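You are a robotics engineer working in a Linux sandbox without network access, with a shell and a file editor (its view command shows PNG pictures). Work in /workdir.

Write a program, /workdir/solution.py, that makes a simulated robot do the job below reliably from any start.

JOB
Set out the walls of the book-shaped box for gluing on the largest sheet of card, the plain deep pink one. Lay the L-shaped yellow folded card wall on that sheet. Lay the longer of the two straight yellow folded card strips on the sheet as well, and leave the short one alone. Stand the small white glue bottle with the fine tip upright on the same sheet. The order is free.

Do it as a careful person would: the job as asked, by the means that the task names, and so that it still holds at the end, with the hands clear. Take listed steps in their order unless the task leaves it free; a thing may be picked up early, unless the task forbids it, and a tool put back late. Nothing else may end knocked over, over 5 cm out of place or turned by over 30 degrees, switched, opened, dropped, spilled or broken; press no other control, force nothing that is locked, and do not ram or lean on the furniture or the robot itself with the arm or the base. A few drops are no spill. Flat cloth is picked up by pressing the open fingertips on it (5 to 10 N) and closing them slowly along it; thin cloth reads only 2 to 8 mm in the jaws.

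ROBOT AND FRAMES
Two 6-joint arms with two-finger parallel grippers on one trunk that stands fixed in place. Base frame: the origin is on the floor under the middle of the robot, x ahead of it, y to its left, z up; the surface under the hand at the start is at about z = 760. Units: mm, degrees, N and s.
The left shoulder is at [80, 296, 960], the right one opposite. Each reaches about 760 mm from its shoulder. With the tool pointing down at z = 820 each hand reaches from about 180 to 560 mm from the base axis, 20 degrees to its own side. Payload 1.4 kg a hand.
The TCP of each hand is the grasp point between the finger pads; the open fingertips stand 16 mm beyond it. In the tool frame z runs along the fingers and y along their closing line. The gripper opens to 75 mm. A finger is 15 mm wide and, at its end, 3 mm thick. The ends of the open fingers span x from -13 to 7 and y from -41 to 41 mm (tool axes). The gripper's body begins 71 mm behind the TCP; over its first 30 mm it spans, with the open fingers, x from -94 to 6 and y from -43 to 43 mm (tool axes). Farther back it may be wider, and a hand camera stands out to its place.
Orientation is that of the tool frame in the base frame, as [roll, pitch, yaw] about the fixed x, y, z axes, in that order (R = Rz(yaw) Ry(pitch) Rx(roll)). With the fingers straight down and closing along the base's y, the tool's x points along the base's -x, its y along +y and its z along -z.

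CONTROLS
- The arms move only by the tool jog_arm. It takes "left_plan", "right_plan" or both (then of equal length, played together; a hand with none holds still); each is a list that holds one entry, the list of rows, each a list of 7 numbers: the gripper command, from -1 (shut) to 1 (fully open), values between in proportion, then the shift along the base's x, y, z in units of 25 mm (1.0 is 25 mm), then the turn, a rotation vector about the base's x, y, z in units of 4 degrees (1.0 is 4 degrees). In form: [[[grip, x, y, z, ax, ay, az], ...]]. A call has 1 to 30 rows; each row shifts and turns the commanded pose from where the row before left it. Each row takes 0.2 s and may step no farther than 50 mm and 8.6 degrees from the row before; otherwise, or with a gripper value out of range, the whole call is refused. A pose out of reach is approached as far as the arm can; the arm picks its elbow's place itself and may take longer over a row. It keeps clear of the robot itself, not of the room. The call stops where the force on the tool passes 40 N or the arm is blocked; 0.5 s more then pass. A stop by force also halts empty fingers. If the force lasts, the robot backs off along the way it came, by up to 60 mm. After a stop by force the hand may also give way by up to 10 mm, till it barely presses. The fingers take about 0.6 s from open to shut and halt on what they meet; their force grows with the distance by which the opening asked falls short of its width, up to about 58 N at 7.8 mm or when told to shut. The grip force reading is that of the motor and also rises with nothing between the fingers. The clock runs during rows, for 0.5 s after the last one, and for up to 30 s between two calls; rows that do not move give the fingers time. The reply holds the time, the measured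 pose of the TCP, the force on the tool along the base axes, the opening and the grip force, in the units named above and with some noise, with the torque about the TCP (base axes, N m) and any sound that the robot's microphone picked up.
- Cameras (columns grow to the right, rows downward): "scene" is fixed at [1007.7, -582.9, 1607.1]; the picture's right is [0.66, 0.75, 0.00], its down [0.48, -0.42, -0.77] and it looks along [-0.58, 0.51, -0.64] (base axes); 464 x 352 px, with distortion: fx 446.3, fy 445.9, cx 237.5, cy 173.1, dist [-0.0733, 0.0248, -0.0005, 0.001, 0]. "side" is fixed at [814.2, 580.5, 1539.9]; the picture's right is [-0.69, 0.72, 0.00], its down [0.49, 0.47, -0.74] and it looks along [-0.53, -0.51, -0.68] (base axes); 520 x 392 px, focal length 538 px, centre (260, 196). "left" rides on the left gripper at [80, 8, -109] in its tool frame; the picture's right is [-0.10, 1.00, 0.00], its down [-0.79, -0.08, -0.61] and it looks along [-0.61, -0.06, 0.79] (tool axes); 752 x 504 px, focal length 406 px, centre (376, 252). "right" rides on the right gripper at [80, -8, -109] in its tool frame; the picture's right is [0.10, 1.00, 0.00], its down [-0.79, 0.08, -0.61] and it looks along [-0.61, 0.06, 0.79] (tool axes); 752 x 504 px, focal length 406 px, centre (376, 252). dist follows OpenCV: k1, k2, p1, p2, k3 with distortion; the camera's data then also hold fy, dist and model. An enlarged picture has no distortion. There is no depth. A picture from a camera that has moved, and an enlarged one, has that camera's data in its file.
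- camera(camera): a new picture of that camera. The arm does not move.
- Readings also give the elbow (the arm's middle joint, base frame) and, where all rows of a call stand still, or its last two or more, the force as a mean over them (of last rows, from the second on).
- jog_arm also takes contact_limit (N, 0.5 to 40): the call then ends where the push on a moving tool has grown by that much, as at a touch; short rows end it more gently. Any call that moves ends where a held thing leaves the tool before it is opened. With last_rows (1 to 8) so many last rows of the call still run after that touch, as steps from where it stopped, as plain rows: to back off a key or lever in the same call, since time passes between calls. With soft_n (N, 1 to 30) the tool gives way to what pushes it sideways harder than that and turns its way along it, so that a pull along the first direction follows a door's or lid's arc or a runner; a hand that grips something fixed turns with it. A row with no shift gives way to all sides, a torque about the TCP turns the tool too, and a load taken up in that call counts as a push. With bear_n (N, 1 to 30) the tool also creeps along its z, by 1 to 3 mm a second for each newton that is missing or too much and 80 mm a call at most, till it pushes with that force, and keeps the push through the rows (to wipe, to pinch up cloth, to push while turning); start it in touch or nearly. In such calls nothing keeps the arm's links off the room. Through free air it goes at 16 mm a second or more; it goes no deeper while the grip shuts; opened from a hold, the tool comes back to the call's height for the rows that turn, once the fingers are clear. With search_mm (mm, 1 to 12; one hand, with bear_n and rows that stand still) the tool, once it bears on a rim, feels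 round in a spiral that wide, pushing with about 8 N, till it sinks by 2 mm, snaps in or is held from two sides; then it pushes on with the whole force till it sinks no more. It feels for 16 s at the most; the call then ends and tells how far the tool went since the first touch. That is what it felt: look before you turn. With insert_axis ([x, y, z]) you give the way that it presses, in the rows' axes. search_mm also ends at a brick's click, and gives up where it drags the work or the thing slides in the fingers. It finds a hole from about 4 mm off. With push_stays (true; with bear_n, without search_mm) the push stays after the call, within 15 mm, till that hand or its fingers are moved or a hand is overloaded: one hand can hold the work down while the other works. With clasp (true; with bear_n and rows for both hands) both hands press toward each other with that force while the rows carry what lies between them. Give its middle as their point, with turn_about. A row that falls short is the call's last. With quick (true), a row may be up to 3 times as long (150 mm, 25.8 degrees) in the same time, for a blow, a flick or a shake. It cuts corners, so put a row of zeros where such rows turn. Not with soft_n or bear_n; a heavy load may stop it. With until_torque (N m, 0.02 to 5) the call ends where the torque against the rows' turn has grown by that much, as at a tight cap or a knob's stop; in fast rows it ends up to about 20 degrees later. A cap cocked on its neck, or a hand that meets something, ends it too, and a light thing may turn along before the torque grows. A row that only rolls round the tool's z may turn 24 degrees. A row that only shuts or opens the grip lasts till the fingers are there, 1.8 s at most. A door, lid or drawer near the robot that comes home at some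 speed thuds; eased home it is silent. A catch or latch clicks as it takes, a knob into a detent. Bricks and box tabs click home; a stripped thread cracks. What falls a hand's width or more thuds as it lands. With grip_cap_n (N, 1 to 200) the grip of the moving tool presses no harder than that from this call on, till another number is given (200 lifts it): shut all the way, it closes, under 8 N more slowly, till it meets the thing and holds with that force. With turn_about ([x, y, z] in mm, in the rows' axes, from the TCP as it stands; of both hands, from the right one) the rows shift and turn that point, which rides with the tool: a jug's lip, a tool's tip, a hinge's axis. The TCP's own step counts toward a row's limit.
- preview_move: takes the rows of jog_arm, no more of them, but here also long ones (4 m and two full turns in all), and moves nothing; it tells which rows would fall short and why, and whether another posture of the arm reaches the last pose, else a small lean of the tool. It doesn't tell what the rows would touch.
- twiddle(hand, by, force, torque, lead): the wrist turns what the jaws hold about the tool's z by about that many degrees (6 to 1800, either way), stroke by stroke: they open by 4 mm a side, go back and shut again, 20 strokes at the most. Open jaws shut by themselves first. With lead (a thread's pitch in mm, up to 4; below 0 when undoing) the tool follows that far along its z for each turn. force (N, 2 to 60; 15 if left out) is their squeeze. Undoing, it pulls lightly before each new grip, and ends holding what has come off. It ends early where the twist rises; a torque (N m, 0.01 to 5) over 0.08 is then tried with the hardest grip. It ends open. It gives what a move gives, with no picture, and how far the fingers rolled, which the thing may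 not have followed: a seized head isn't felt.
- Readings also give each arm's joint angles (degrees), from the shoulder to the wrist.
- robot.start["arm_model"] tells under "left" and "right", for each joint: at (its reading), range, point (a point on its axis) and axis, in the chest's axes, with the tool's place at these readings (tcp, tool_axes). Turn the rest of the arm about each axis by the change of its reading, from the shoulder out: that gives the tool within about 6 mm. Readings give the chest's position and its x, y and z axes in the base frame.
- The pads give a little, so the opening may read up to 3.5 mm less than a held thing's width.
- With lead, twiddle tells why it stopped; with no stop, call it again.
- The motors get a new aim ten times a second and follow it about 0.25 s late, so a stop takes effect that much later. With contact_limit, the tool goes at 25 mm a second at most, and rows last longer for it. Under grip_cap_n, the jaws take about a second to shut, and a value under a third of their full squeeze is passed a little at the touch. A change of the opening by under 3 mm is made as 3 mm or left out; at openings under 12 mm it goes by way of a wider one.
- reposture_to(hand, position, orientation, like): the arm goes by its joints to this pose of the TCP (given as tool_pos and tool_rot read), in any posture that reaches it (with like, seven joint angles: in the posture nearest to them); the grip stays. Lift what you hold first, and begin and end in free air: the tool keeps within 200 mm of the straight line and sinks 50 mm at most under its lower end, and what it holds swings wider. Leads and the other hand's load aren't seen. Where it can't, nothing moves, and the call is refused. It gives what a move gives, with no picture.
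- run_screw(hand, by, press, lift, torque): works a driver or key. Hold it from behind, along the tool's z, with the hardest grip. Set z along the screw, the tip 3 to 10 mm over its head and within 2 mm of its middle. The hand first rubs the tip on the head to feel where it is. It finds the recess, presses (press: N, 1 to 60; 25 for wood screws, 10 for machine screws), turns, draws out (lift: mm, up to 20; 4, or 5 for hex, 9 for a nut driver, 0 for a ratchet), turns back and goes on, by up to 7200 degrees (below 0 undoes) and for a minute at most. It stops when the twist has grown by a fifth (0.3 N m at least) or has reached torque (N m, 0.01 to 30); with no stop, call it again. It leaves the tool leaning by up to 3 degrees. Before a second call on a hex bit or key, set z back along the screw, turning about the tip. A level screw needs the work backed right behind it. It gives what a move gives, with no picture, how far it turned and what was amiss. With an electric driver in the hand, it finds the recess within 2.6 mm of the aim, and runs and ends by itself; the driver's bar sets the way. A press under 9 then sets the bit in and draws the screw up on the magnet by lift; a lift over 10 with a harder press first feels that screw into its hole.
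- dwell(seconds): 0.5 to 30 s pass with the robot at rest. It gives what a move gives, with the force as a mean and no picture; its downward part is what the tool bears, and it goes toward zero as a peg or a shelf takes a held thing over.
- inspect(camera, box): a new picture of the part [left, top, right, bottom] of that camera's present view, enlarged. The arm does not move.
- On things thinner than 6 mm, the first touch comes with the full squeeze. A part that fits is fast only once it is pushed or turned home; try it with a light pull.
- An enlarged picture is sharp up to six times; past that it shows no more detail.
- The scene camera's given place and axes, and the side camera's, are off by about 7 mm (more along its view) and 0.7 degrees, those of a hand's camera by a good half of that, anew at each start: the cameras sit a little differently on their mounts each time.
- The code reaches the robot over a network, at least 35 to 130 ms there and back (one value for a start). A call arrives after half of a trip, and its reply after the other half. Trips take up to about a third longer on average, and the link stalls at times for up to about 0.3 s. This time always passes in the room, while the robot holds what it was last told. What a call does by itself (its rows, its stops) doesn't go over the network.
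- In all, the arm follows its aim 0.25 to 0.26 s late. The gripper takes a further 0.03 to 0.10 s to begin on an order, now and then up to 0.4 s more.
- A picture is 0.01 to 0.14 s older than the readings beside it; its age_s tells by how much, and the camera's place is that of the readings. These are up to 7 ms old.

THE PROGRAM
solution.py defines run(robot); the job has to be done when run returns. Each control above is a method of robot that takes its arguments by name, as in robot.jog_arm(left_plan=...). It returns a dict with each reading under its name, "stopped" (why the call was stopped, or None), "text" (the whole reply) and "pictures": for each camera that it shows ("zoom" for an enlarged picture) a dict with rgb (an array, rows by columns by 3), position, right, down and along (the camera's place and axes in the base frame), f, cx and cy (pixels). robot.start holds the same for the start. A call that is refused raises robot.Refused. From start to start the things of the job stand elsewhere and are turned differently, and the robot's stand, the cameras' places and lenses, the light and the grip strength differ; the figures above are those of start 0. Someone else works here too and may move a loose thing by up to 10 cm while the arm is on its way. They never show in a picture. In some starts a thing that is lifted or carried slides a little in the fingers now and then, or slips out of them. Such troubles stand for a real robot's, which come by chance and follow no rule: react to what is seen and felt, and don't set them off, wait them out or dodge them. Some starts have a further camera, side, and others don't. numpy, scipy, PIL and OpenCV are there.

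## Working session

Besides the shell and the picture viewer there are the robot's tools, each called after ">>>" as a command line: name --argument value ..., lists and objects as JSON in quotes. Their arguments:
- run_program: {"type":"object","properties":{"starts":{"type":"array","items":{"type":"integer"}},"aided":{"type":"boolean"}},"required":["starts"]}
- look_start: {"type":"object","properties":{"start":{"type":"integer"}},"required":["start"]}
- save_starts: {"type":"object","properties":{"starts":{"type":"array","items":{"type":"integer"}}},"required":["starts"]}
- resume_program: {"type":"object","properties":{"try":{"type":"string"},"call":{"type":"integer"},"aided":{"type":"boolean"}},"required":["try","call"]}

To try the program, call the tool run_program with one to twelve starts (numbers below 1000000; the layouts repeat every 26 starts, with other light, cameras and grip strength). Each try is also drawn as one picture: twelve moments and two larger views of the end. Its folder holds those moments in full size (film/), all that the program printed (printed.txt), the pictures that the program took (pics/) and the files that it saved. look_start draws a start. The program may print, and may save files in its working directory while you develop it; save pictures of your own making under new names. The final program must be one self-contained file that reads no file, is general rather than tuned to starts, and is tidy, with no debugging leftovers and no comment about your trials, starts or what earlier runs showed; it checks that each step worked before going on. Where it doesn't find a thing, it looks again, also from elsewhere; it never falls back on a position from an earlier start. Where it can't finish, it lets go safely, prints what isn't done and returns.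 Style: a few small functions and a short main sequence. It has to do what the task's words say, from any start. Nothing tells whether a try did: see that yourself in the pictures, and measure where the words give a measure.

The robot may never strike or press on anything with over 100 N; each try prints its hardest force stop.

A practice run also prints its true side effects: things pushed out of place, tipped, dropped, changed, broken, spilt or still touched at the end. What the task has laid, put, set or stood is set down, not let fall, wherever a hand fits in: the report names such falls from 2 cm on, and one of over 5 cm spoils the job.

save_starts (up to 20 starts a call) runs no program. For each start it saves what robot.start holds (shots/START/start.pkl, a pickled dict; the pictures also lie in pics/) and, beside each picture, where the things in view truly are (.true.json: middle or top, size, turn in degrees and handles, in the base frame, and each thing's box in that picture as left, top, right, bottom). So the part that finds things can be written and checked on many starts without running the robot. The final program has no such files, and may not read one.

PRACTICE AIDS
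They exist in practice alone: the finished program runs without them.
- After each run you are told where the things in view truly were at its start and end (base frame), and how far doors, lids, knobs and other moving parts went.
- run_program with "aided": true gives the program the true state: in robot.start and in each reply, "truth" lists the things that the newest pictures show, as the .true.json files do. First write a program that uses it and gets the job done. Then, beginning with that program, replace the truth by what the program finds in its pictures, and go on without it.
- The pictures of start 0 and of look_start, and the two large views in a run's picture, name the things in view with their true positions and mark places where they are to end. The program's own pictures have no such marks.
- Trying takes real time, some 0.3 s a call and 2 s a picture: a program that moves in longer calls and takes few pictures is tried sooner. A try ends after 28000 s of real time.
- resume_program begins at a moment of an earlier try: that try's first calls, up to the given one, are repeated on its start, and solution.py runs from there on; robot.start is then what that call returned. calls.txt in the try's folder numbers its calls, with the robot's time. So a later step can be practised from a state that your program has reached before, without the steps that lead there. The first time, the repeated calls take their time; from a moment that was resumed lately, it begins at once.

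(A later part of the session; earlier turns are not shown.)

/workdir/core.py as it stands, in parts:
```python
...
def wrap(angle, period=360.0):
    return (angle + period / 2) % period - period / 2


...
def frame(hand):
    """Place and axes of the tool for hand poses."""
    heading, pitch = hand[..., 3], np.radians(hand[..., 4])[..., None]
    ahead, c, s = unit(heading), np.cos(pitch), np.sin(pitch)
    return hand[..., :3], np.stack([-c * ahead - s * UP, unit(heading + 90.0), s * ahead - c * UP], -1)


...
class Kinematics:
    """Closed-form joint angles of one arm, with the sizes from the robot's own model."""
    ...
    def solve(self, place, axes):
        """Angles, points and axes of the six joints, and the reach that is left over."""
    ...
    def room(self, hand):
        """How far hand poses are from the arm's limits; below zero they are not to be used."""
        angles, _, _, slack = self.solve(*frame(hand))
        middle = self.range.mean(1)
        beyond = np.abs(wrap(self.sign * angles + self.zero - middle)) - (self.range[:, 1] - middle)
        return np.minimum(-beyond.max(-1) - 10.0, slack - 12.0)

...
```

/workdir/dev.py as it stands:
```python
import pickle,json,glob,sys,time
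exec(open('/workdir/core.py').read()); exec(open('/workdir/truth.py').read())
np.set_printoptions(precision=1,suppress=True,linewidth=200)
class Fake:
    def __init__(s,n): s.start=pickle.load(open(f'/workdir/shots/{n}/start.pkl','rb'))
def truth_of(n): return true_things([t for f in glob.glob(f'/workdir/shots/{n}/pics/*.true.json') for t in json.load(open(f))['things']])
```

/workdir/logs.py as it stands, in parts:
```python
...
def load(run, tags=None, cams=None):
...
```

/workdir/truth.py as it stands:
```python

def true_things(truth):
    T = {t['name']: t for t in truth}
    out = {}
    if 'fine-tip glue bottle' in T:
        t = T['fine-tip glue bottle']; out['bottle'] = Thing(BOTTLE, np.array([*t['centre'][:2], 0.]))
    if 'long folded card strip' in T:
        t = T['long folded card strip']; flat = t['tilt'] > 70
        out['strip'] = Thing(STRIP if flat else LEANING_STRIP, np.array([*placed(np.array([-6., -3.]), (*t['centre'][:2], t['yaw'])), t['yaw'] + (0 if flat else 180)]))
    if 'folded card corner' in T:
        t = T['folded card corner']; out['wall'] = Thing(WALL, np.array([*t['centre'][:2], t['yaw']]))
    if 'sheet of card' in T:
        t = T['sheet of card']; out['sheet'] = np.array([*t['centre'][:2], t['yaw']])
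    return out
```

```bash
cd /workdir; ls runs/011_start213 runs/011_start213/*/; cat runs/011_start213/notes.txt; cat runs/011_start213/printed.txt; cut -c1-260 runs/011_start213/calls.txt | head -120
```

```text
runs/011_start213:
calls.txt
film
film.png
log.pkl
notes.txt
pics
printed.txt
solution.py

runs/011_start213/film/:
00_0s.png
01_8s.png
02_28s.png
03_42s.png
04_68s.png
05_78s.png
06_94s.png
07_108s.png
08_131s.png
09_146s.png
10_176s.png
11_193s.png

runs/011_start213/pics/:
000_left.json
000_left.png
000_right.json
000_right.png
000_scene.json
000_scene.png
000_side.json
000_side.png
004_scene.json
004_scene.png
005_side.json
005_side.png
006_zoom.json
006_zoom.png
007_zoom.json
007_zoom.png
010_right.json
010_right.png
012_right.json
012_right.png
015_right.json
015_right.png
017_right.json
017_right.png
023_left.json
023_left.png
025_left.json
025_left.png
028_left.json
028_left.png
030_left.json
030_left.png
036_zoom.json
036_zoom.png
037_zoom.json
037_zoom.png
038_zoom.json
038_zoom.png
039_zoom.json
039_zoom.png
040_zoom.json
040_zoom.png
041_zoom.json
041_zoom.png
042_zoom.json
042_zoom.png
043_zoom.json
043_zoom.png
044_zoom.json
044_zoom.png
045_zoom.json
045_zoom.png
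046_zoom.json
046_zoom.png
047_zoom.json
047_zoom.png
053_left.json
053_left.png
054_zoom.json
054_zoom.png
055_zoom.json
055_zoom.png
094_left.json
094_left.png
095_zoom.json
095_zoom.png
096_zoom.json
096_zoom.png
102_zoom.json
102_zoom.png
103_zoom.json
103_zoom.png
104_zoom.json
104_zoom.png
105_zoom.json
105_zoom.png
106_zoom.json
106_zoom.png
107_zoom.json
107_zoom.png
108_zoom.json
108_zoom.png
109_zoom.json
109_zoom.png
110_zoom.json
110_zoom.png
111_zoom.json
111_zoom.png
112_zoom.json
112_zoom.png
113_zoom.json
113_zoom.png
116_right.json
116_right.png
120_right.json
120_right.png
121_zoom.json
121_zoom.png
122_zoom.json
122_zoom.png
137_right.json
137_right.png
calib [532.8 -98.8  -0.1] [0.6 0.8 0.6 0.7 0.8 0.6 0.7 1.1 0.7 1. ] [array([-0.5, -0.4,  0.5,  3.8, -0.9, -0.3, 14.8,  6.5, -3. ]), array([ 0. , -0.4,  0.6, -1. ,  2.4,  4. , -6. , -5.7, -3. ])]
survey0 t55 2 maps [532.6 -98.9  -0.1] strip [-1.  1.  0.] m-161 wall [ 0. -2.  0.] m-146 short [261. 496.  88.] m-502 bottle [-0. -0.  0.] m-105
move0 bottle left [  0.   0.  17. 270.] 37.0 [484.6 -82.8  59.9]
STAGE moved bottle slip bottle
  close [-0.8  0.   0. ] bottle [-1. -0.  0.]
  STAGED move bottle [ 335.  -171.5    0. ] [ 307.1 -214.4    8.9]
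  let go [25.8, 25.8, 25.8, 25.8] 74.8 [-149.3  -31.3   73.3] [-3.0, 3.8, -1.8]
  TROUBLE the glue bottle is no longer where it was seen t124
survey1 t138 3 maps [532.5 -98.9  -0.1] strip [-2.  1.  0.] m-163 wall [-2. -2.  0.] m-148 short [261. 497.  89.] m-502 bottle [-3.  1.  0.] m-133
move1 bottle right [ 0.  0. 17. 90.] 18.0 [ 548.3 -194.9  269.9]
  close [ 0.  -1.5  0. ] bottle [-3. -0.  0.]
  STAGED slip bottle [ 546.  -194.9  825.7    0.7  -14. ]
  let go [] 59.7 [27.4  5.2 11.2] [0.8, 0.5, -1.3]
  TROUBLE the right hand was stopped: stopped in row 4 (right hand): the force on the tool passed its limit at 40 N (the readings are from after the stop); the commanded pose is now the measured one t177
Looking again: the glue bottle is no longer where it was seen.
Looking again: the right hand was stopped: stopped in row 4 (right hand): the force on the tool passed its limit at 40 N (the readings are from after the stop); the commanded pose is now the measured one.
Looking again: the right hand was stopped: stopped in row 3 (right hand): the force on the tool passed its limit at 40 N (the readings are from after the stop); the commanded pose is now the measured one.
Looking again: the right hand was stopped: stopped in row 3 (right hand): the force on the tool passed its limit at 40 N (the readings are from after the stop); the commanded pose is now the measured one.
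Looking again: the right hand was stopped: stopped in row 3 (right hand): the force on the tool passed its limit at 40 N (the readings are from after the stop); the commanded pose is now the measured one.
Looking again: the right hand was stopped: stopped in row 3 (right hand): the force on the tool passed its limit at 40 N (the readings are from after the stop); the commanded pose is now the measured one.
Looking again: the right hand was stopped: stopped in row 4 (right hand): the force on the tool passed its limit at 40 N (the readings are from after the stop); the commanded pose is now the measured one.
Looking again: the right hand was stopped: stopped in row 3 (right hand): the force on the tool passed its limit at 40 N (the readings are from after the stop); the commanded pose is now the measured one.
Looking again: the right hand was stopped: stopped in row 3 (right hand): the force on the tool passed its limit at 40 N (the readings are from after the stop); the commanded pose is now the measured one.
Looking again: the right hand was stopped: stopped in row 4 (right hand): the force on the tool passed its limit at 40 N (the readings are from after the stop); the commanded pose is now the measured one.
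Looking again: the right hand was stopped: stopped in row 3 (right hand): the force on the tool passed its limit at 40 N (the readings are from after the stop); the commanded pose is now the measured one.
Looking again: the right hand was stopped: stopped in row 3 (right hand): the force on the tool passed its limit at 40 N (the readings are from after the stop); the commanded pose is now the measured one.
Looking again: the right hand was stopped: stopped in row 4 (right hand): the force on the tool passed its limit at 40 N (the readings are from after the stop); the commanded pose is now the measured one.
Looking again: the right hand was stopped: stopped in row 3 (right hand): the force on the tool passed its limit at 40 N (the readings are from after the stop); the commanded pose is now the measured one.
Looking again: the right hand was stopped: stopped in row 3 (right hand): the force on the tool passed its limit at 40 N (the readings are from after the stop); the commanded pose is now the measured one.
Not seen to be on the sheet: L-shaped wall, glue bottle, long strip.
1 3.8 s jog_arm
2 8.3 s jog_arm
3 8.4 s camera
4 8.5 s camera
5 8.8 s inspect
6 8.9 s inspect
7 14.7 s jog_arm
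8 14.8 s camera
9 17.4 s jog_arm
10 17.5 s camera
11 20.0 s jog_arm
12 20.0 s camera
13 22.7 s jog_arm
14 22.8 s camera
15 28.2 s jog_arm
16 34.8 s jog_arm
17 36.6 s jog_arm
18 36.6 s camera
19 39.3 s jog_arm
20 39.4 s camera
21 41.6 s jog_arm
22 41.7 s camera
23 44.3 s jog_arm
24 44.4 s camera
25 47.2 s jog_arm
26 53.8 s jog_arm
27 55.0 s jog_arm
28 55.0 s inspect
29 55.1 s inspect
30 55.2 s inspect
31 55.3 s inspect
32 55.4 s inspect
33 55.5 s inspect
34 55.6 s inspect
35 55.7 s inspect
36 55.9 s inspect
37 56.0 s inspect
38 56.1 s inspect
39 56.2 s inspect
40 67.6 s jog_arm
41 69.2 s jog_arm
42 70.0 s jog_arm
43 70.8 s jog_arm
44 70.8 s camera
45 71.1 s inspect
46 71.3 s inspect
47 72.9 s jog_arm
48 74.7 s jog_arm
49 75.4 s jog_arm
50 77.4 s jog_arm
51 78.2 s jog_arm
52 79.0 s jog_arm
53 79.7 s jog_arm
54 82.7 s jog_arm
55 84.1 s jog_arm
56 85.5 s jog_arm
57 86.9 s jog_arm
58 88.5 s jog_arm
59 89.3 s jog_arm
60 90.7 s jog_arm
61 91.4 s jog_arm
62 92.2 s jog_arm
63 93.0 s jog_arm
64 94.4 s jog_arm
65 95.2 s jog_arm
66 97.5 s jog_arm
67 99.1 s jog_arm
68 101.1 s jog_arm
69 107.7 s jog_arm
70 110.3 s jog_arm
71 116.9 s jog_arm
72 118.4 s jog_arm
73 119.2 s jog_arm
74 120.0 s jog_arm
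75 120.7 s jog_arm
76 121.5 s jog_arm
77 121.6 s camera
78 121.8 s inspect
79 122.0 s inspect
80 124.0 s jog_arm
81 130.6 s jog_arm
82 131.8 s jog_arm
83 131.8 s inspect
84 131.9 s inspect
85 132.0 s inspect
86 132.1 s inspect
87 132.2 s inspect
88 132.3 s inspect
89 132.4 s inspect
90 132.5 s inspect
91 132.6 s inspect
92 132.7 s inspect
93 132.8 s inspect
94 132.9 s inspect
95 137.7 s jog_arm
96 137.8 s camera
97 146.0 s jog_arm
98 146.7 s jog_arm
99 146.8 s camera
100 147.0 s inspect
101 147.2 s inspect
102 148.7 s jog_arm
103 150.6 s jog_arm
104 151.3 s jog_arm
105 153.1 s jog_arm
106 156.1 s jog_arm
107 157.4 s jog_arm
108 159.2 s jog_arm
109 160.0 s jog_arm
110 166.6 s jog_arm
111 167.6 s jog_arm
112 169.8 s jog_arm
113 171.9 s jog_arm
114 172.0 s camera
115 174.6 s jog_arm
116 175.5 s jog_arm
117 176.8 s jog_arm
118 177.8 s jog_arm
119 179.0 s jog_arm
120 180.0 s jog_arm
```

View /workdir/runs/011_start213/film.png

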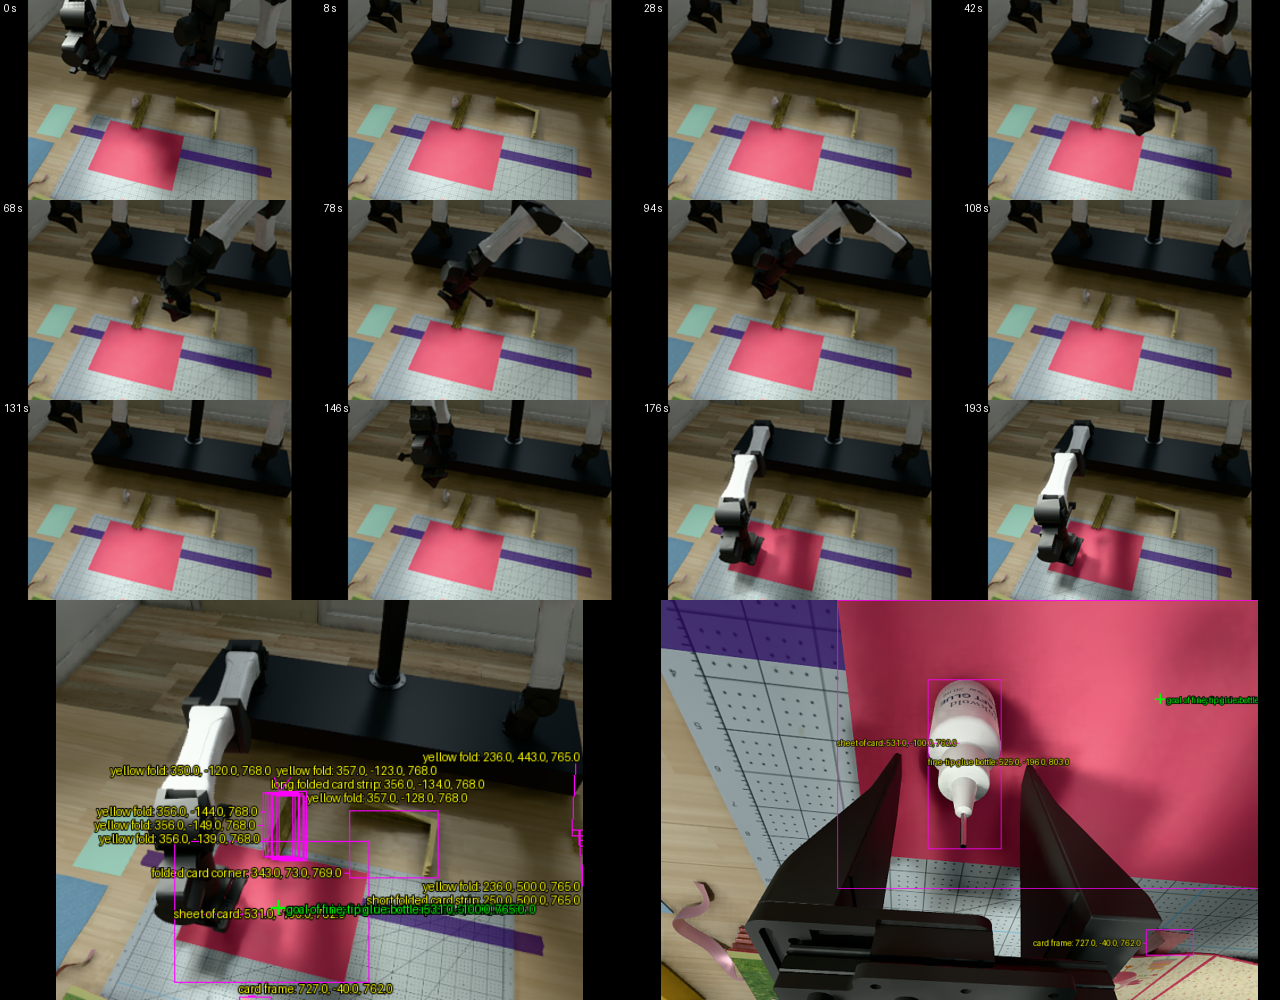

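View /workdir/runs/011_start213/pics/137_right.png

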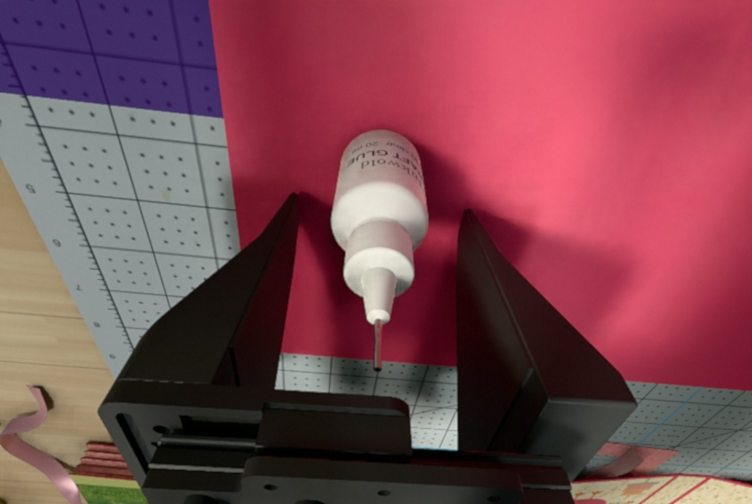

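```bash
cd /workdir; cat build.sh; cat tright.py | head -30; cat > t.py <<'EOF'
import pickle, numpy as np, glob
exec(''.join(open(f).read() for f in sorted(glob.glob('src/[0-9]_*.py'))))
np.set_printoptions(precision=1, suppress=True, linewidth=200)
st = pickle.load(open('shots/5/start.pkl','rb'))
k = Kinematics(st['arm_model']['right'], np.array(st['chest position']))
print(k.base, k.links, k.range)
for h in ([546,-194.9,825.7,0.7,-14],[546,-194.9,825.7,0.7,18],[570,-190,806,0,-14],[570,-190,885,0,-14]):
    h=np.array(h,float); a,_,_,s = k.solve(*frame(h)); print(h, k.room(h), s, wrap(k.sign*a+k.zero))
EOF
python t.py; for r in 201 208 209 222; do echo == $r; cat runs/011_start$r/notes.txt | cut -c1-220; done
```

```text
#!/bin/sh
cd /workdir; cat src/[0-9]_*.py > core.py; cat core.py "$@" > solution.py
exec(open('dev.py').read())
rig=Rig(Fake(0)); arms=list(rig.arms.values()); rng=np.random.default_rng(1)
for trial in range(50):
    n=rng.integers(26); T=truth_of(n); rest=[T['strip'],T['wall']]
    while True:
        f=rng.uniform(); p=T['bottle'].pose*f+T['sheet']*(1-f)+rng.normal(0,30,3); p[2]=rng.uniform(0,360); t=Thing(FALLEN_BOTTLE,p)
        if gap(*underside(t.shape,t.pose,0),posts_of(rest))>2 and p[0]>200: break
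    out=f'{n} {p.round()}'; t0=time.time()
    for i in range(3):
        m=righting(arms,t,rest)
        if not m: out+=' NONE'; break
        out+=f" {'rise' if m.thing.shape is RISING_BOTTLE else 'turn'} {m.arm.side[0]} {m.spot.astype(int)} h{carry_height(m,posts_of(rest))}"
        if m.thing.shape is RISING_BOTTLE: break
        t=Thing(FALLEN_BOTTLE,m.spot)
    print(out,'%.1f'%(time.time()-t0))
[  60.  -300.   960.1] [np.float64(264.0219309072639), np.float64(252.30390405223622), np.float64(74.02191822310863)] [[-148.  173.]
 [ -88.  118.]
 [   2.  175.]
 [ -88.   88.]
 [   2.  178.]
 [-118.  118.]]
[ 546.  -194.9  825.7    0.7  -14. ] -78.73403666029617 -66.73403666029617 [10.6 81.3 13.7 98.7 87.6  9.6]
[ 546.  -194.9  825.7    0.7   18. ] 33.898378621404476 58.05417666214788 [12.4 49.6 68.6 44.1 93.6 11.2]
[ 570. -190.  806.    0.  -14.] -100.19542888384046 -88.19542888384046 [10.5 83.5 13.7 96.5 87.5 10.2]
[ 570. -190.  885.    0.  -14.] -114.1539021267115 -102.1539021267115 [ 10.5  76.2  13.7 103.8  87.5  10.2]
== 201
calib [581.6 -98.1  -0.3] [0.9 0.7 0.6 0.8 0.7 0.7 0.9 0.9 1.  1.4] [array([-0.7, -0.5,  0.5,  3.6,  0.2, -2.2, 13.5,  6.5, -5.8]), array([ 0.1, -0.2,  0.6, -2.2,  0.7,  0.7, -9.9,  1.5,  0.2])]
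survey0 t55 2 maps [581.8 -98.2  -0.3] wall [-0. -1. -1.] m-197 short [312. 505.  89.] m-510 strip* [-1. -1.  0.] m-161 bottle [-0. -0.  0.] m-120
move0 bottle right [ 0.  0. 17.  0.] 25.0 [565.8 -98.2  29.7]
STAGE moved bottle slip bottle
  close [-3.8  0.   0. ] bottle [-4. -0.  0.]
  STAGED move bottle [ 369.5 -153.5    0. ] [ 402.5 -205.1  -17.7]
  let go [25.9, 25.8, 25.8, 26.1] 75.0 [-238.2  -54.4   82.3] [0.9, 2.5, 0.9]
  TROUBLE the glue bottle is no longer where it was seen t124
survey1 t134 3 maps [581.9 -98.3  -0.3] strip [-3. -1. -0.] m-166 wall [-0. -1. -0.] m-198 short [312. 503.  90.] m-508 bottle [-2.  1.  0.] m-82
move1 bottle right [ 0.  0. 17. 30.] 18.0 [ 517.3 -210.   329.7]
  close [-0.8 -1.5  0. ] bottle [-2. -1.  0.]
  STAGED slip bottle [ 491.4 -207.4  825.8    6.9  -13.9]
  let go [] 59.8 [ 8.3  7.7 19.6] [-14.6, -2.2, -3.6]
  TROUBLE staged slip t171
survey2 t187 4 maps [581.9 -98.2  -0.3] strip [-2. -3.  1.] m-164 wall [-1. -1. -1.] m-197 short [312. 504.  90.] m-509 bottle* [-2. 15.  0.] m-43
move2 bottle right [  0.   0.   3. 180.] 44.0 [270.  45. 135.]
  close [0.4 9.  6.3] bottle [-1. 24.  0.]
  let go [59.8, 26.4, 26.4, 26.4] 26.4 [0.2 0.2 0.8] [-0.9, 0.0, 1.4]
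survey3 t243 2 maps [581.6 -98.2  -0.3] strip [0. 0. 1.] m-163 wall [-0. -1. -2.] m-196 short [312. 505.  90.] m-509 bottle [-0. -1.  0.] m-219
move3 bottle right [ 0.  0. 17. 90.] 18.0 [ 517.  -209.8  299.7]
  close [-3.   1.5  0. ] bottle [-3.  0.  0.]
  let go [26.4, 26.1, 26.1, 25.9] 25.9 [0.8 0.3 1.1] [0.1, 0.3, 2.2]
survey4 t301 3 maps [581.7 -98.1  -0.3] strip [-1. -1. -1.] m-164 wall [-0. -1. -2.] m-196 short [312. 504.  90.] m-508 bottle [-1.  0.  0.] m24
move4 strip right [-15.    0.    2.5   0. ] 25.0 [552.  -49.9  59.7]
  close [-1.5  0.   1. ] strip [-2. -1.  0.]
  let go [25.9, 1.6, 1.6, 1.6] 1.6 [ 1.4 -0.1  1.1] [0.3, -0.1, 1.6]
survey5 t353 2 maps [580.7 -98.   -0. ] wall [ 1. -0. -1.] m-195 short [312. 505.  89.] m-511 strip [-1.  2.  1.] m18 bottle [-2.  0.  0.] m24
move5 wall right [-20.   83.5   4.  180. ] 37.0 [590.7 -82.  180. ]
  close [ 0.   1.5 -1.1] wall [ 1.  1. -2.]
  let go [1.6, 12.5, 12.2, 12.0] 12.0 [-0.6 -0.1  0.4] [-2.7, -0.5, 1.9]
survey6 t411 2 maps [580.7 -98.1  -0. ] strip [-1.  2.  1.] m18 short [312. 505.  89.] m-511 wall [ 1.  3. -1.] m25 bottle [-1.  0.  0.] m24
== 208
calib [531.   50.2   0. ] [0.8 0.8 0.7 0.8 0.7 0.9 0.6 0.9 0.7 0.7] [array([-0.3, -0.3,  0.5,  2.2, -2. , -1.1,  3.4,  6.6, -4.1]), array([ 0.2, -0.4,  0.6, -0.8,  1.6,  0.4, -4.4, -3.9, -1.1])]
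survey0 t53 2 maps [530.8  50.   -0. ] strip [-1. -1.  0.] m-161 wall [-0.  0. -1.] m-205 short [258. 644.  90.] m-501 bottle [-0. -0.  0.] m-69
move0 bottle right [ 0.  0. 17. 90.] 25.0 [530.8 -46.  300. ]
STAGE moved bottle slip bottle
  close [-3.8  0.8  0. ] bottle [-4.  0.  0.]
  STAGED move bottle [369.5 -58.2   0. ] [ 431.7 -136.2  -19.4]
  let go [25.9, 25.9, 25.9, 25.9] 75.1 [-163.4  -52.3   84.3] [-6.8, -1.8, -1.0]
  TROUBLE the glue bottle is no longer where it was seen t110
survey1 t123 3 maps [530.8  50.   -0. ] strip [-2. -0.  1.] m-163 wall [-0.  0. -1.] m-205 short [257. 650.  90.] m-507 bottle* [-13. -15.   0.] m-78
move1 bottle right [0. 0. 3. 0.] 10.0 [ 330. -180.   90.]
  close [ 3.5 -1.6 -6.8] bottle* [ -9. -16.   0.]
  STAGED slip bottle [ 389.8 -161.1  810.1   71.6   42.1]
  let go [] 59.7 [59.6 20.8 28.3] [4.1, 0.5, -1.0]
  TROUBLE staged slip t157
survey2 t168 3 maps [530.8  50.1  -0. ] strip [-1. -0.  0.] m-161 wall [-0.  0. -1.] m-205 short [257. 650.  90.] m-508 bottle* [-12.  12.   0.] m-190
move2 bottle right [0. 0. 3. 0.] 0.0 [ 330. -180.  105.]
  close [-5.4  0.2 -4.2] bottle* [-17.  13.   0.]
  let go [59.7, 0.0] 0.0 [-55.7 -69.   -3.1] [-0.2, -0.2, 0.8]
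  TROUBLE the glue bottle is not in the fingers as it should be t196
survey3 t205 3 maps [530.8  50.1  -0. ] strip [-1. -1.  1.] m-161 wall [-0.  0. -1.] m-205 short [258. 653.  90.] m-510 bottle* [-14.  15.   0.] m-227
move3 bottle right [0. 0. 3. 0.] 0.0 [ 330. -180.  105.]
  close [-3.7 -2.5 -1.6] bottle* [-17.  12.   0.]
  let go [0.0, 25.9, 25.9, 25.9] 25.9 [-0.7 -0.2  0. ] [-1.4, -0.9, 1.8]
survey4 t258 2 maps [530.8  50.   -0. ] strip [-1. -1.  0.] m-161 wall [-0.  0. -1.] m-205 short [257. 653.  90.] m-511 bottle* [  2. -18.   0.] m-117
move4 bottle left [  0.   0.   3. 180.] 44.0 [360. 135. 255.]
  close [ 2.5 -8.6  1.6] bottle [  4. -27.   0.]
  let go [25.9, 26.7, 26.5, 26.5] 26.5 [1.3 0.2 1.7] [-1.0, -1.0, 2.0]
survey5 t320 2 maps [530.8  50.   -0. ] strip [-1. -1.  0.] m-161 wall [-0.  0. -1.] m-205 short [258. 651.  90.] m-509 bottle* [ -9. -15.   0.] m-79
move5 bottle left [  0.   0.   3. 180.] 0.0 [360. 180. 240.]
  close [-1.  -0.4  0.5] bottle* [-10. -16.   0.]
  let go [26.5, 25.9, 25.9, 25.9] 25.9 [-0.2  0.4  1.1] [-0.9, -0.4, 1.9]
survey6 t377 2 maps [530.8  50.   -0. ] strip [-1. -1.  0.] m-161 wall [-0.  0. -1.] m-205 short [256. 654.  90.] m-512 bottle* [ 7. 15.  0.] m-85
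move6 bottle right [  0.   0.   3. 180.] 44.0 [ 300. -180.  105.]
  close [-1.  -0.3  1.1] bottle [ 6. 15.  0.]
  let go [25.9, 26.2, 26.2, 26.2] 26.2 [-0.9  1.   1.5] [-1.0, 0.0, 1.6]
survey7 t434 2 maps [530.8  50.1  -0. ] strip [-1. -1.  0.] m-161 wall [-0.  0. -1.] m-205 short [258. 650.  90.] m-508 bottle [0. 1. 0.] m-130
move7 bottle right [ 0.  0. 17. 90.] 25.0 [530.8 -45.9 300. ]
  close [-6.  -1.5  0. ] bottle [-6. -1.  0.]
  let go [26.2, 25.9, 25.9, 25.9] 25.9 [0.6 1.3 1.5] [1.7, 0.4, 0.8]
survey8 t485 2 maps [530.8  50.   -0. ] strip [-1. -1.  0.] m-161 wall [ 1.  1. -0.] m-204 short [256. 653.  91.] m-511 bottle [-0. -1.  0.] m44
move8 strip left [0.  0.  2.5 0. ] 18.0 [530.9 162.   -0. ]
  close [0.8 0.  0. ] strip [-0. -1.  0.]
  let go [25.9, 1.6, 1.6, 1.6] 1.6 [ 0.4 -0.3  0. ] [-5.3, 1.3, 1.7]
survey9 t535 2 maps [530.5  51.2  -1.1] wall [ 1.  0. -0.] m-209 strip [-0.  4.  0.] m18 short [258. 650.  90.] m-501 bottle [ 1. -1.  0.] m43
move9 wall left [-58.5  45.    4.  -90. ] 10.0 [519.9  19.4  -1.1]
  close [-2.9  1.6 -1. ] wall [-2.  2. -1.]
  let go [1.6, 11.9, 11.9, 11.9] 11.9 [ 1.8 -0.6  1. ] [-3.5, 2.7, 0.5]
survey10 t586 2 maps [530.5  51.3  -1.1] wall [ 2. -1.  0.] m27 strip [-0.  1.  0.] m19 short [256. 653.  90.] m-504 bottle [ 1. -1.  0.] m43
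== 209
calib [532.2 -49.   -0.1] [0.6 0.6 0.7 0.9 0.8 0.8 0.8 0.7 0.6 0.9] [array([-0.6, -0. ,  0.6,  3.6, -0.1, -4.5, 13.8,  6. , -3.6]), array([ 0.2, -0.5,  0.4,  0.7,  0.1,  3.7,  0.8, -0.4, -4.5])]
survey0 t55 2 maps [532.2 -49.   -0.1] strip [-1.  0.  0.] m-161 short [258. 548.  90.] m-504 wall [ 1. -4. -1.] m-197 bottle [-1.  0.  0.] m-101
move0 bottle right [ 0.  0. 17. 75.] 18.0 [ 547.9 -145.1  299.9]
STAGE moved bottle slip bottle
  close [-3.   0.8  0. ] bottle [-4.  1.  0.]
  STAGED move bottle [ 338.8 -159.5    0. ] [ 312.2 -199.9   12.1]
  let go [26.0, 26.0, 26.0, 26.0] 75.0 [-218.3  -43.    86.6] [-3.2, -2.2, -0.7]
  TROUBLE the glue bottle is no longer where it was seen t114
survey1 t127 3 maps [532.2 -49.   -0.1] strip [-4.  1.  0.] m-164 short [258. 546.  90.] m-502 wall [-0. -4. -1.] m-198 bottle [-2. -1.  0.] m-119
move1 bottle right [ 0.  0. 17. 75.] 18.0 [ 547.9 -145.1  299.9]
  close [-3.  -0.8  0. ] bottle [-5. -1.  0.]
  STAGED slip bottle [ 354.9 -187.   822.1   64.7  -14.4]
  let go [] 59.9 [-189.3  -40.8   28. ] [-2.5, -2.2, 0.7]
  TROUBLE staged slip t163
survey2 t175 3 maps [532.1 -48.9  -0.2] strip [-4. -2.  0.] m-164 short [258. 546.  90.] m-502 wall [ 0. -5. -1.] m-197 bottle* [ -9. -15.   0.] m-74
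move2 bottle left [  0.   0.   3. 180.] 44.0 [360.  45. 255.]
  close [-1.8 -4.1  0. ] bottle [-10. -19.   0.]
  let go [59.9, 26.3, 26.3, 26.3] 26.3 [ 0.8 -0.3  0.4] [-1.7, -0.4, 1.4]
survey3 t243 2 maps [532.1 -48.9  -0.2] strip [-2. -1.  0.] m-163 short [258. 546.  90.] m-502 wall [ 0. -4. -1.] m-197 bottle [-1. -0.  0.] m-76
move3 bottle right [ 0.  0. 17. 30.] 25.0 [ 563.8 -145.    -0.2]
  close [-1.5  0.8  0. ] bottle [-3.  1.  0.]
  let go [26.3, 25.8, 25.8, 25.8] 25.8 [1.9 0.9 0.9] [-2.2, 0.6, 0.5]
survey4 t295 2 maps [532.1 -48.9  -0.2] short [258. 546.  90.] m-502 strip [-2. -1.  0.] m-163 wall [ 1. -4. -1.] m-197 bottle [-1. -0.  0.] m43
move4 strip right [15.   0.   2.5  0. ] 25.0 [522.1 -64.9  74.8]
  close [0. 0. 0.] strip [-2. -1.  0.]
  let go [25.8, 1.7, 1.7, 1.7] 1.7 [-0.7 -0.8  0.4] [0.4, 0.1, 1.1]
survey5 t354 2 maps [532.1 -48.6  -0.4] short [258. 546.  90.] m-501 wall [-0. -5. -1.] m-198 strip [-1. -2. -2.] m43 bottle [-0. -1.  0.] m43
move5 wall right [-58.5   5.    4.   90. ] 37.0 [512.3 -16.5  -0.4]
  close [-1.9  2.4  0.5] wall [-2. -2. -0.]
  let go [1.7, 12.3, 12.3, 11.8] 11.8 [ 3.2  0.6 -2.5] [-6.7, -2.7, 2.3]
survey6 t408 2 maps [532.  -48.8  -0.3] short [258. 546.  90.] m-501 wall [-0. -1. -2.] m21 strip [-2.  2.  1.] m46 bottle [-0. -0.  0.] m43
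== 222
calib [ 582.3 -100.9   -0.1] [0.7 0.8 0.7 1.  0.9 0.5 0.9 0.8 0.6 1.4] [array([-0.1, -0.5,  0.8, -2.4, -1.5, -4.1, -9.7,  6.6, -0.1]), array([ 0.1, -0.4,  0.3,  1.2,  2.7,  1.5, -0.3, -8.6, -6.3])]
survey0 t56 2 maps [ 582.3 -100.8   -0.2] strip [-1. -0.  1.] m-161 wall [ 1.  1. -0.] m-258 short [310. 495.  90.] m-503 bottle [-1. -1.  0.] m-177
move0 bottle right [ 0.  0. 17. 60.] 25.0 [ 550.3 -100.8  329.8]
STAGE moved bottle slip bottle
  close [-3.   0.8  0. ] bottle [-4. -0.  0.]
  STAGED move bottle [ 313.2 -170.     0. ] [ 365.6 -245.    15.4]
  let go [25.9, 25.9, 25.9, 25.9] 74.9 [-257.6 -104.1   83.9] [-2.6, -0.1, 0.2]
  TROUBLE the glue bottle is no longer where it was seen t107
survey1 t119 3 maps [ 582.3 -100.9   -0.2] strip [-2. -0.  1.] m-161 wall [-0.  1. -0.] m-258 short [310. 495.  90.] m-503 bottle [-1. -0.  0.] m-120
move1 bottle right [  0.   0.  17. 315.] 25.0 [ 550.3 -100.8   59.8]
  close [-5.2  0.   0. ] bottle [-7. -0.  0.]
  STAGED slip bottle [ 531.5 -121.   825.2    8.1   -7. ]
  let go [] 60.0 [-17.2 -18.8  26.2] [1.6, 0.8, -0.6]
  TROUBLE staged slip t156
survey2 t168 3 maps [ 582.3 -100.8   -0.2] strip [-4. -1.  1.] m-164 wall [-1.  1. -1.] m-258 short [310. 495.  90.] m-503 bottle [-1. -0.  0.] m42
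move2 strip right [-15.    0.    2.5   0. ] 18.0 [ 581.9 -212.8   -0.2]
  close [ 0.8  0.7 -0.5] strip [-3. -0.  0.]
  let go [60.0, 1.7, 1.7, 1.7] 1.7 [-0.9 -0.  -0.1] [-2.7, -0.2, 1.2]
survey3 t215 2 maps [ 582.4 -100.6   -0.5] wall [-2.  0. -1.] m-257 strip [-1. -1.  0.] m19 short [312. 496.  90.] m-502 bottle [-1. -1.  0.] m42
move3 wall left [-58.5 -15.    4.   90. ] 37.0 [582.9 -36.6 269.5]
  close [-3.3  0.4  0. ] wall [-5.  1. -1.]
  let go [1.7, 11.0, 11.0, 11.0] 11.0 [ 0.8 -1.7 -0.4] [-3.0, 2.4, 2.4]
survey4 t270 2 maps [ 582.3 -100.8   -0.5] wall [0. 2. 0.] m8 strip [-1. -1.  0.] m19 short [310. 495.  90.] m-502 bottle [-1. -0.  0.] m42
```

```bash
cd /workdir; ls runs/011_start208/pics/*.png | sed 's/.*\///' | grep -v zoom | tr '\n' ' '; cat tile.py; cat crop.py; cat rs.py; cat dev.py
```

```text
000_left.png 000_right.png 000_scene.png 000_side.png 004_scene.png 005_side.png 011_right.png 013_right.png 016_right.png 018_right.png 023_left.png 025_left.png 027_left.png 030_left.png 048_right.png 081_right.png 100_right.png 104_right.png 119_right.png 139_right.png 143_right.png 153_right.png 172_right.png 176_right.png 195_right.png 219_left.png 245_left.png 266_left.png 285_left.png 307_right.png 329_right.png 350_right.png 371_right.png 392_left.png 411_left.png 430_left.png 451_left.png import sys,cv2,numpy as np
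def tile(files,out,cols=2,w=700,gam=0.6):
    ims=[]
    for f in files:
        im=cv2.imread(f) if isinstance(f,str) else f
        im=(255*(im/255.)**gam).astype(np.uint8)
        ims.append(cv2.resize(im,(w,int(im.shape[0]*w/im.shape[1])),interpolation=cv2.INTER_AREA if im.shape[1]>w else cv2.INTER_CUBIC))
        if isinstance(f,str): cv2.putText(ims[-1],f.split('/')[-1][:-4],(3,14),0,.5,(0,255,255),1)
    h=max(i.shape[0] for i in ims)
    ims=[np.pad(i,((0,h-i.shape[0]),(0,0),(0,0))) for i in ims]
    while len(ims)%cols: ims.append(ims[0]*0)
    cv2.imwrite(out,np.vstack([np.hstack(ims[i:i+cols]) for i in range(0,len(ims),cols)]))
if __name__=='__main__':
    tile(sys.argv[4:],sys.argv[1],int(sys.argv[2]),int(sys.argv[3]))
exec(open('logs.py').read())
ims=[]; key=sys.argv[1]; R=int(sys.argv[2])
for a in sys.argv[3:]:
    run,tag=a.split(':'); maps,G,sheet,T=maps_of(run,tag)
    for m,g in zip(maps,G):
        t=T[key]; c=m.cells(np.array([*t.pose[:2],30.])); 
        col=np.zeros(DESK.shape,np.uint8)
        for v in g:
            px=v.project(DESK).astype(np.float32); ins=cv2.remap(v.open,px,None,0)>0; col[ins]=cv2.remap(v.rgb,px,None,1)[ins]
        e=m.evidence[t.shape.colour]; ev=np.dstack([(128+127*e)]*3).astype(np.uint8); w,mask,_=m.outline(t); ev[w][cv2.morphologyEx(mask,cv2.MORPH_GRADIENT,np.ones((2,2)))>0]=(0,0,255)
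        for im in (col[...,::-1].copy(),ev):
            im=cv2.resize(cv2.getRectSubPix(im,(R,R),tuple(c)),(200,200),interpolation=cv2.INTER_CUBIC); cv2.putText(im,f'{run[9:]} {tag[-1]} {g[0].camera} %.2f'%m.match(t)[0],(2,12),0,.45,(0,255,0)); ims.append(im)
tile(ims,'v/a.png',10,190,.8)
exec(open('logs.py').read())
maps,G,sheet,T=maps_of(sys.argv[1],sys.argv[2]); n=int(sys.argv[3]) if len(sys.argv)>3 else 4
maps=maps[:n]; sure,doubt=find(maps)
for t in sure+doubt: print(t.shape.name,t.pose,any(t is s for s in sure),[np.round(m.match(t),2).tolist() for m in maps])
for k,t in T.items():
    if k!='sheet': print('true',k,t.pose,[np.round(m.match(t),2).tolist() for m in maps])
ims=[show(m,[(t,(0,0,255)) for t in sure]+[(t,(255,0,255)) for t in doubt],g[0].camera) for m,g in zip(maps,G)]
ims+=[g[0].rgb[...,::-1] for g in G[:n]]
tile(ims,'v/a.png',len(maps),min(800,1900//len(maps)),.8)
import pickle,json,glob,sys,time
exec(open('/workdir/core.py').read()); exec(open('/workdir/truth.py').read())
np.set_printoptions(precision=1,suppress=True,linewidth=200)
class Fake:
    def __init__(s,n): s.start=pickle.load(open(f'/workdir/shots/{n}/start.pkl','rb'))
def truth_of(n): return true_things([t for f in glob.glob(f'/workdir/shots/{n}/pics/*.true.json') for t in json.load(open(f))['things']])
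```

View /workdir/runs/011_start208/film.png

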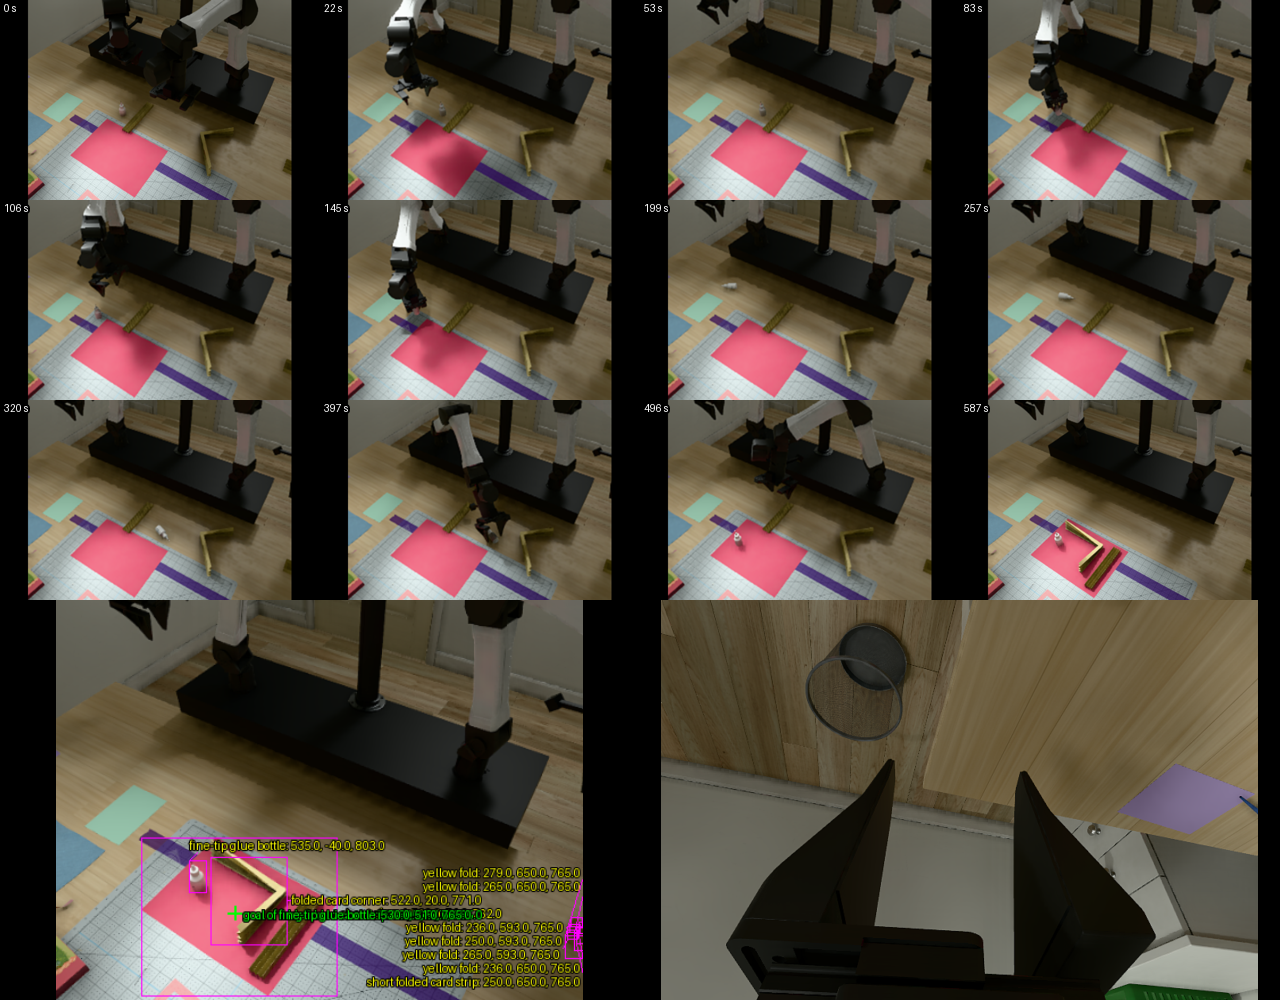

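```bash
cd /workdir; P=runs/011_start208/pics; python tile.py v/a.png 3 560 $P/048_right.png $P/081_right.png $P/100_right.png $P/104_right.png $P/219_left.png $P/245_left.png; ls $P | grep png | sed -n 30,40p | tr '\n' ' '
```

```text
049_zoom.png 050_zoom.png 081_right.png 082_zoom.png 083_zoom.png 087_zoom.png 088_zoom.png 089_zoom.png 090_zoom.png 091_zoom.png 092_zoom.png 
```

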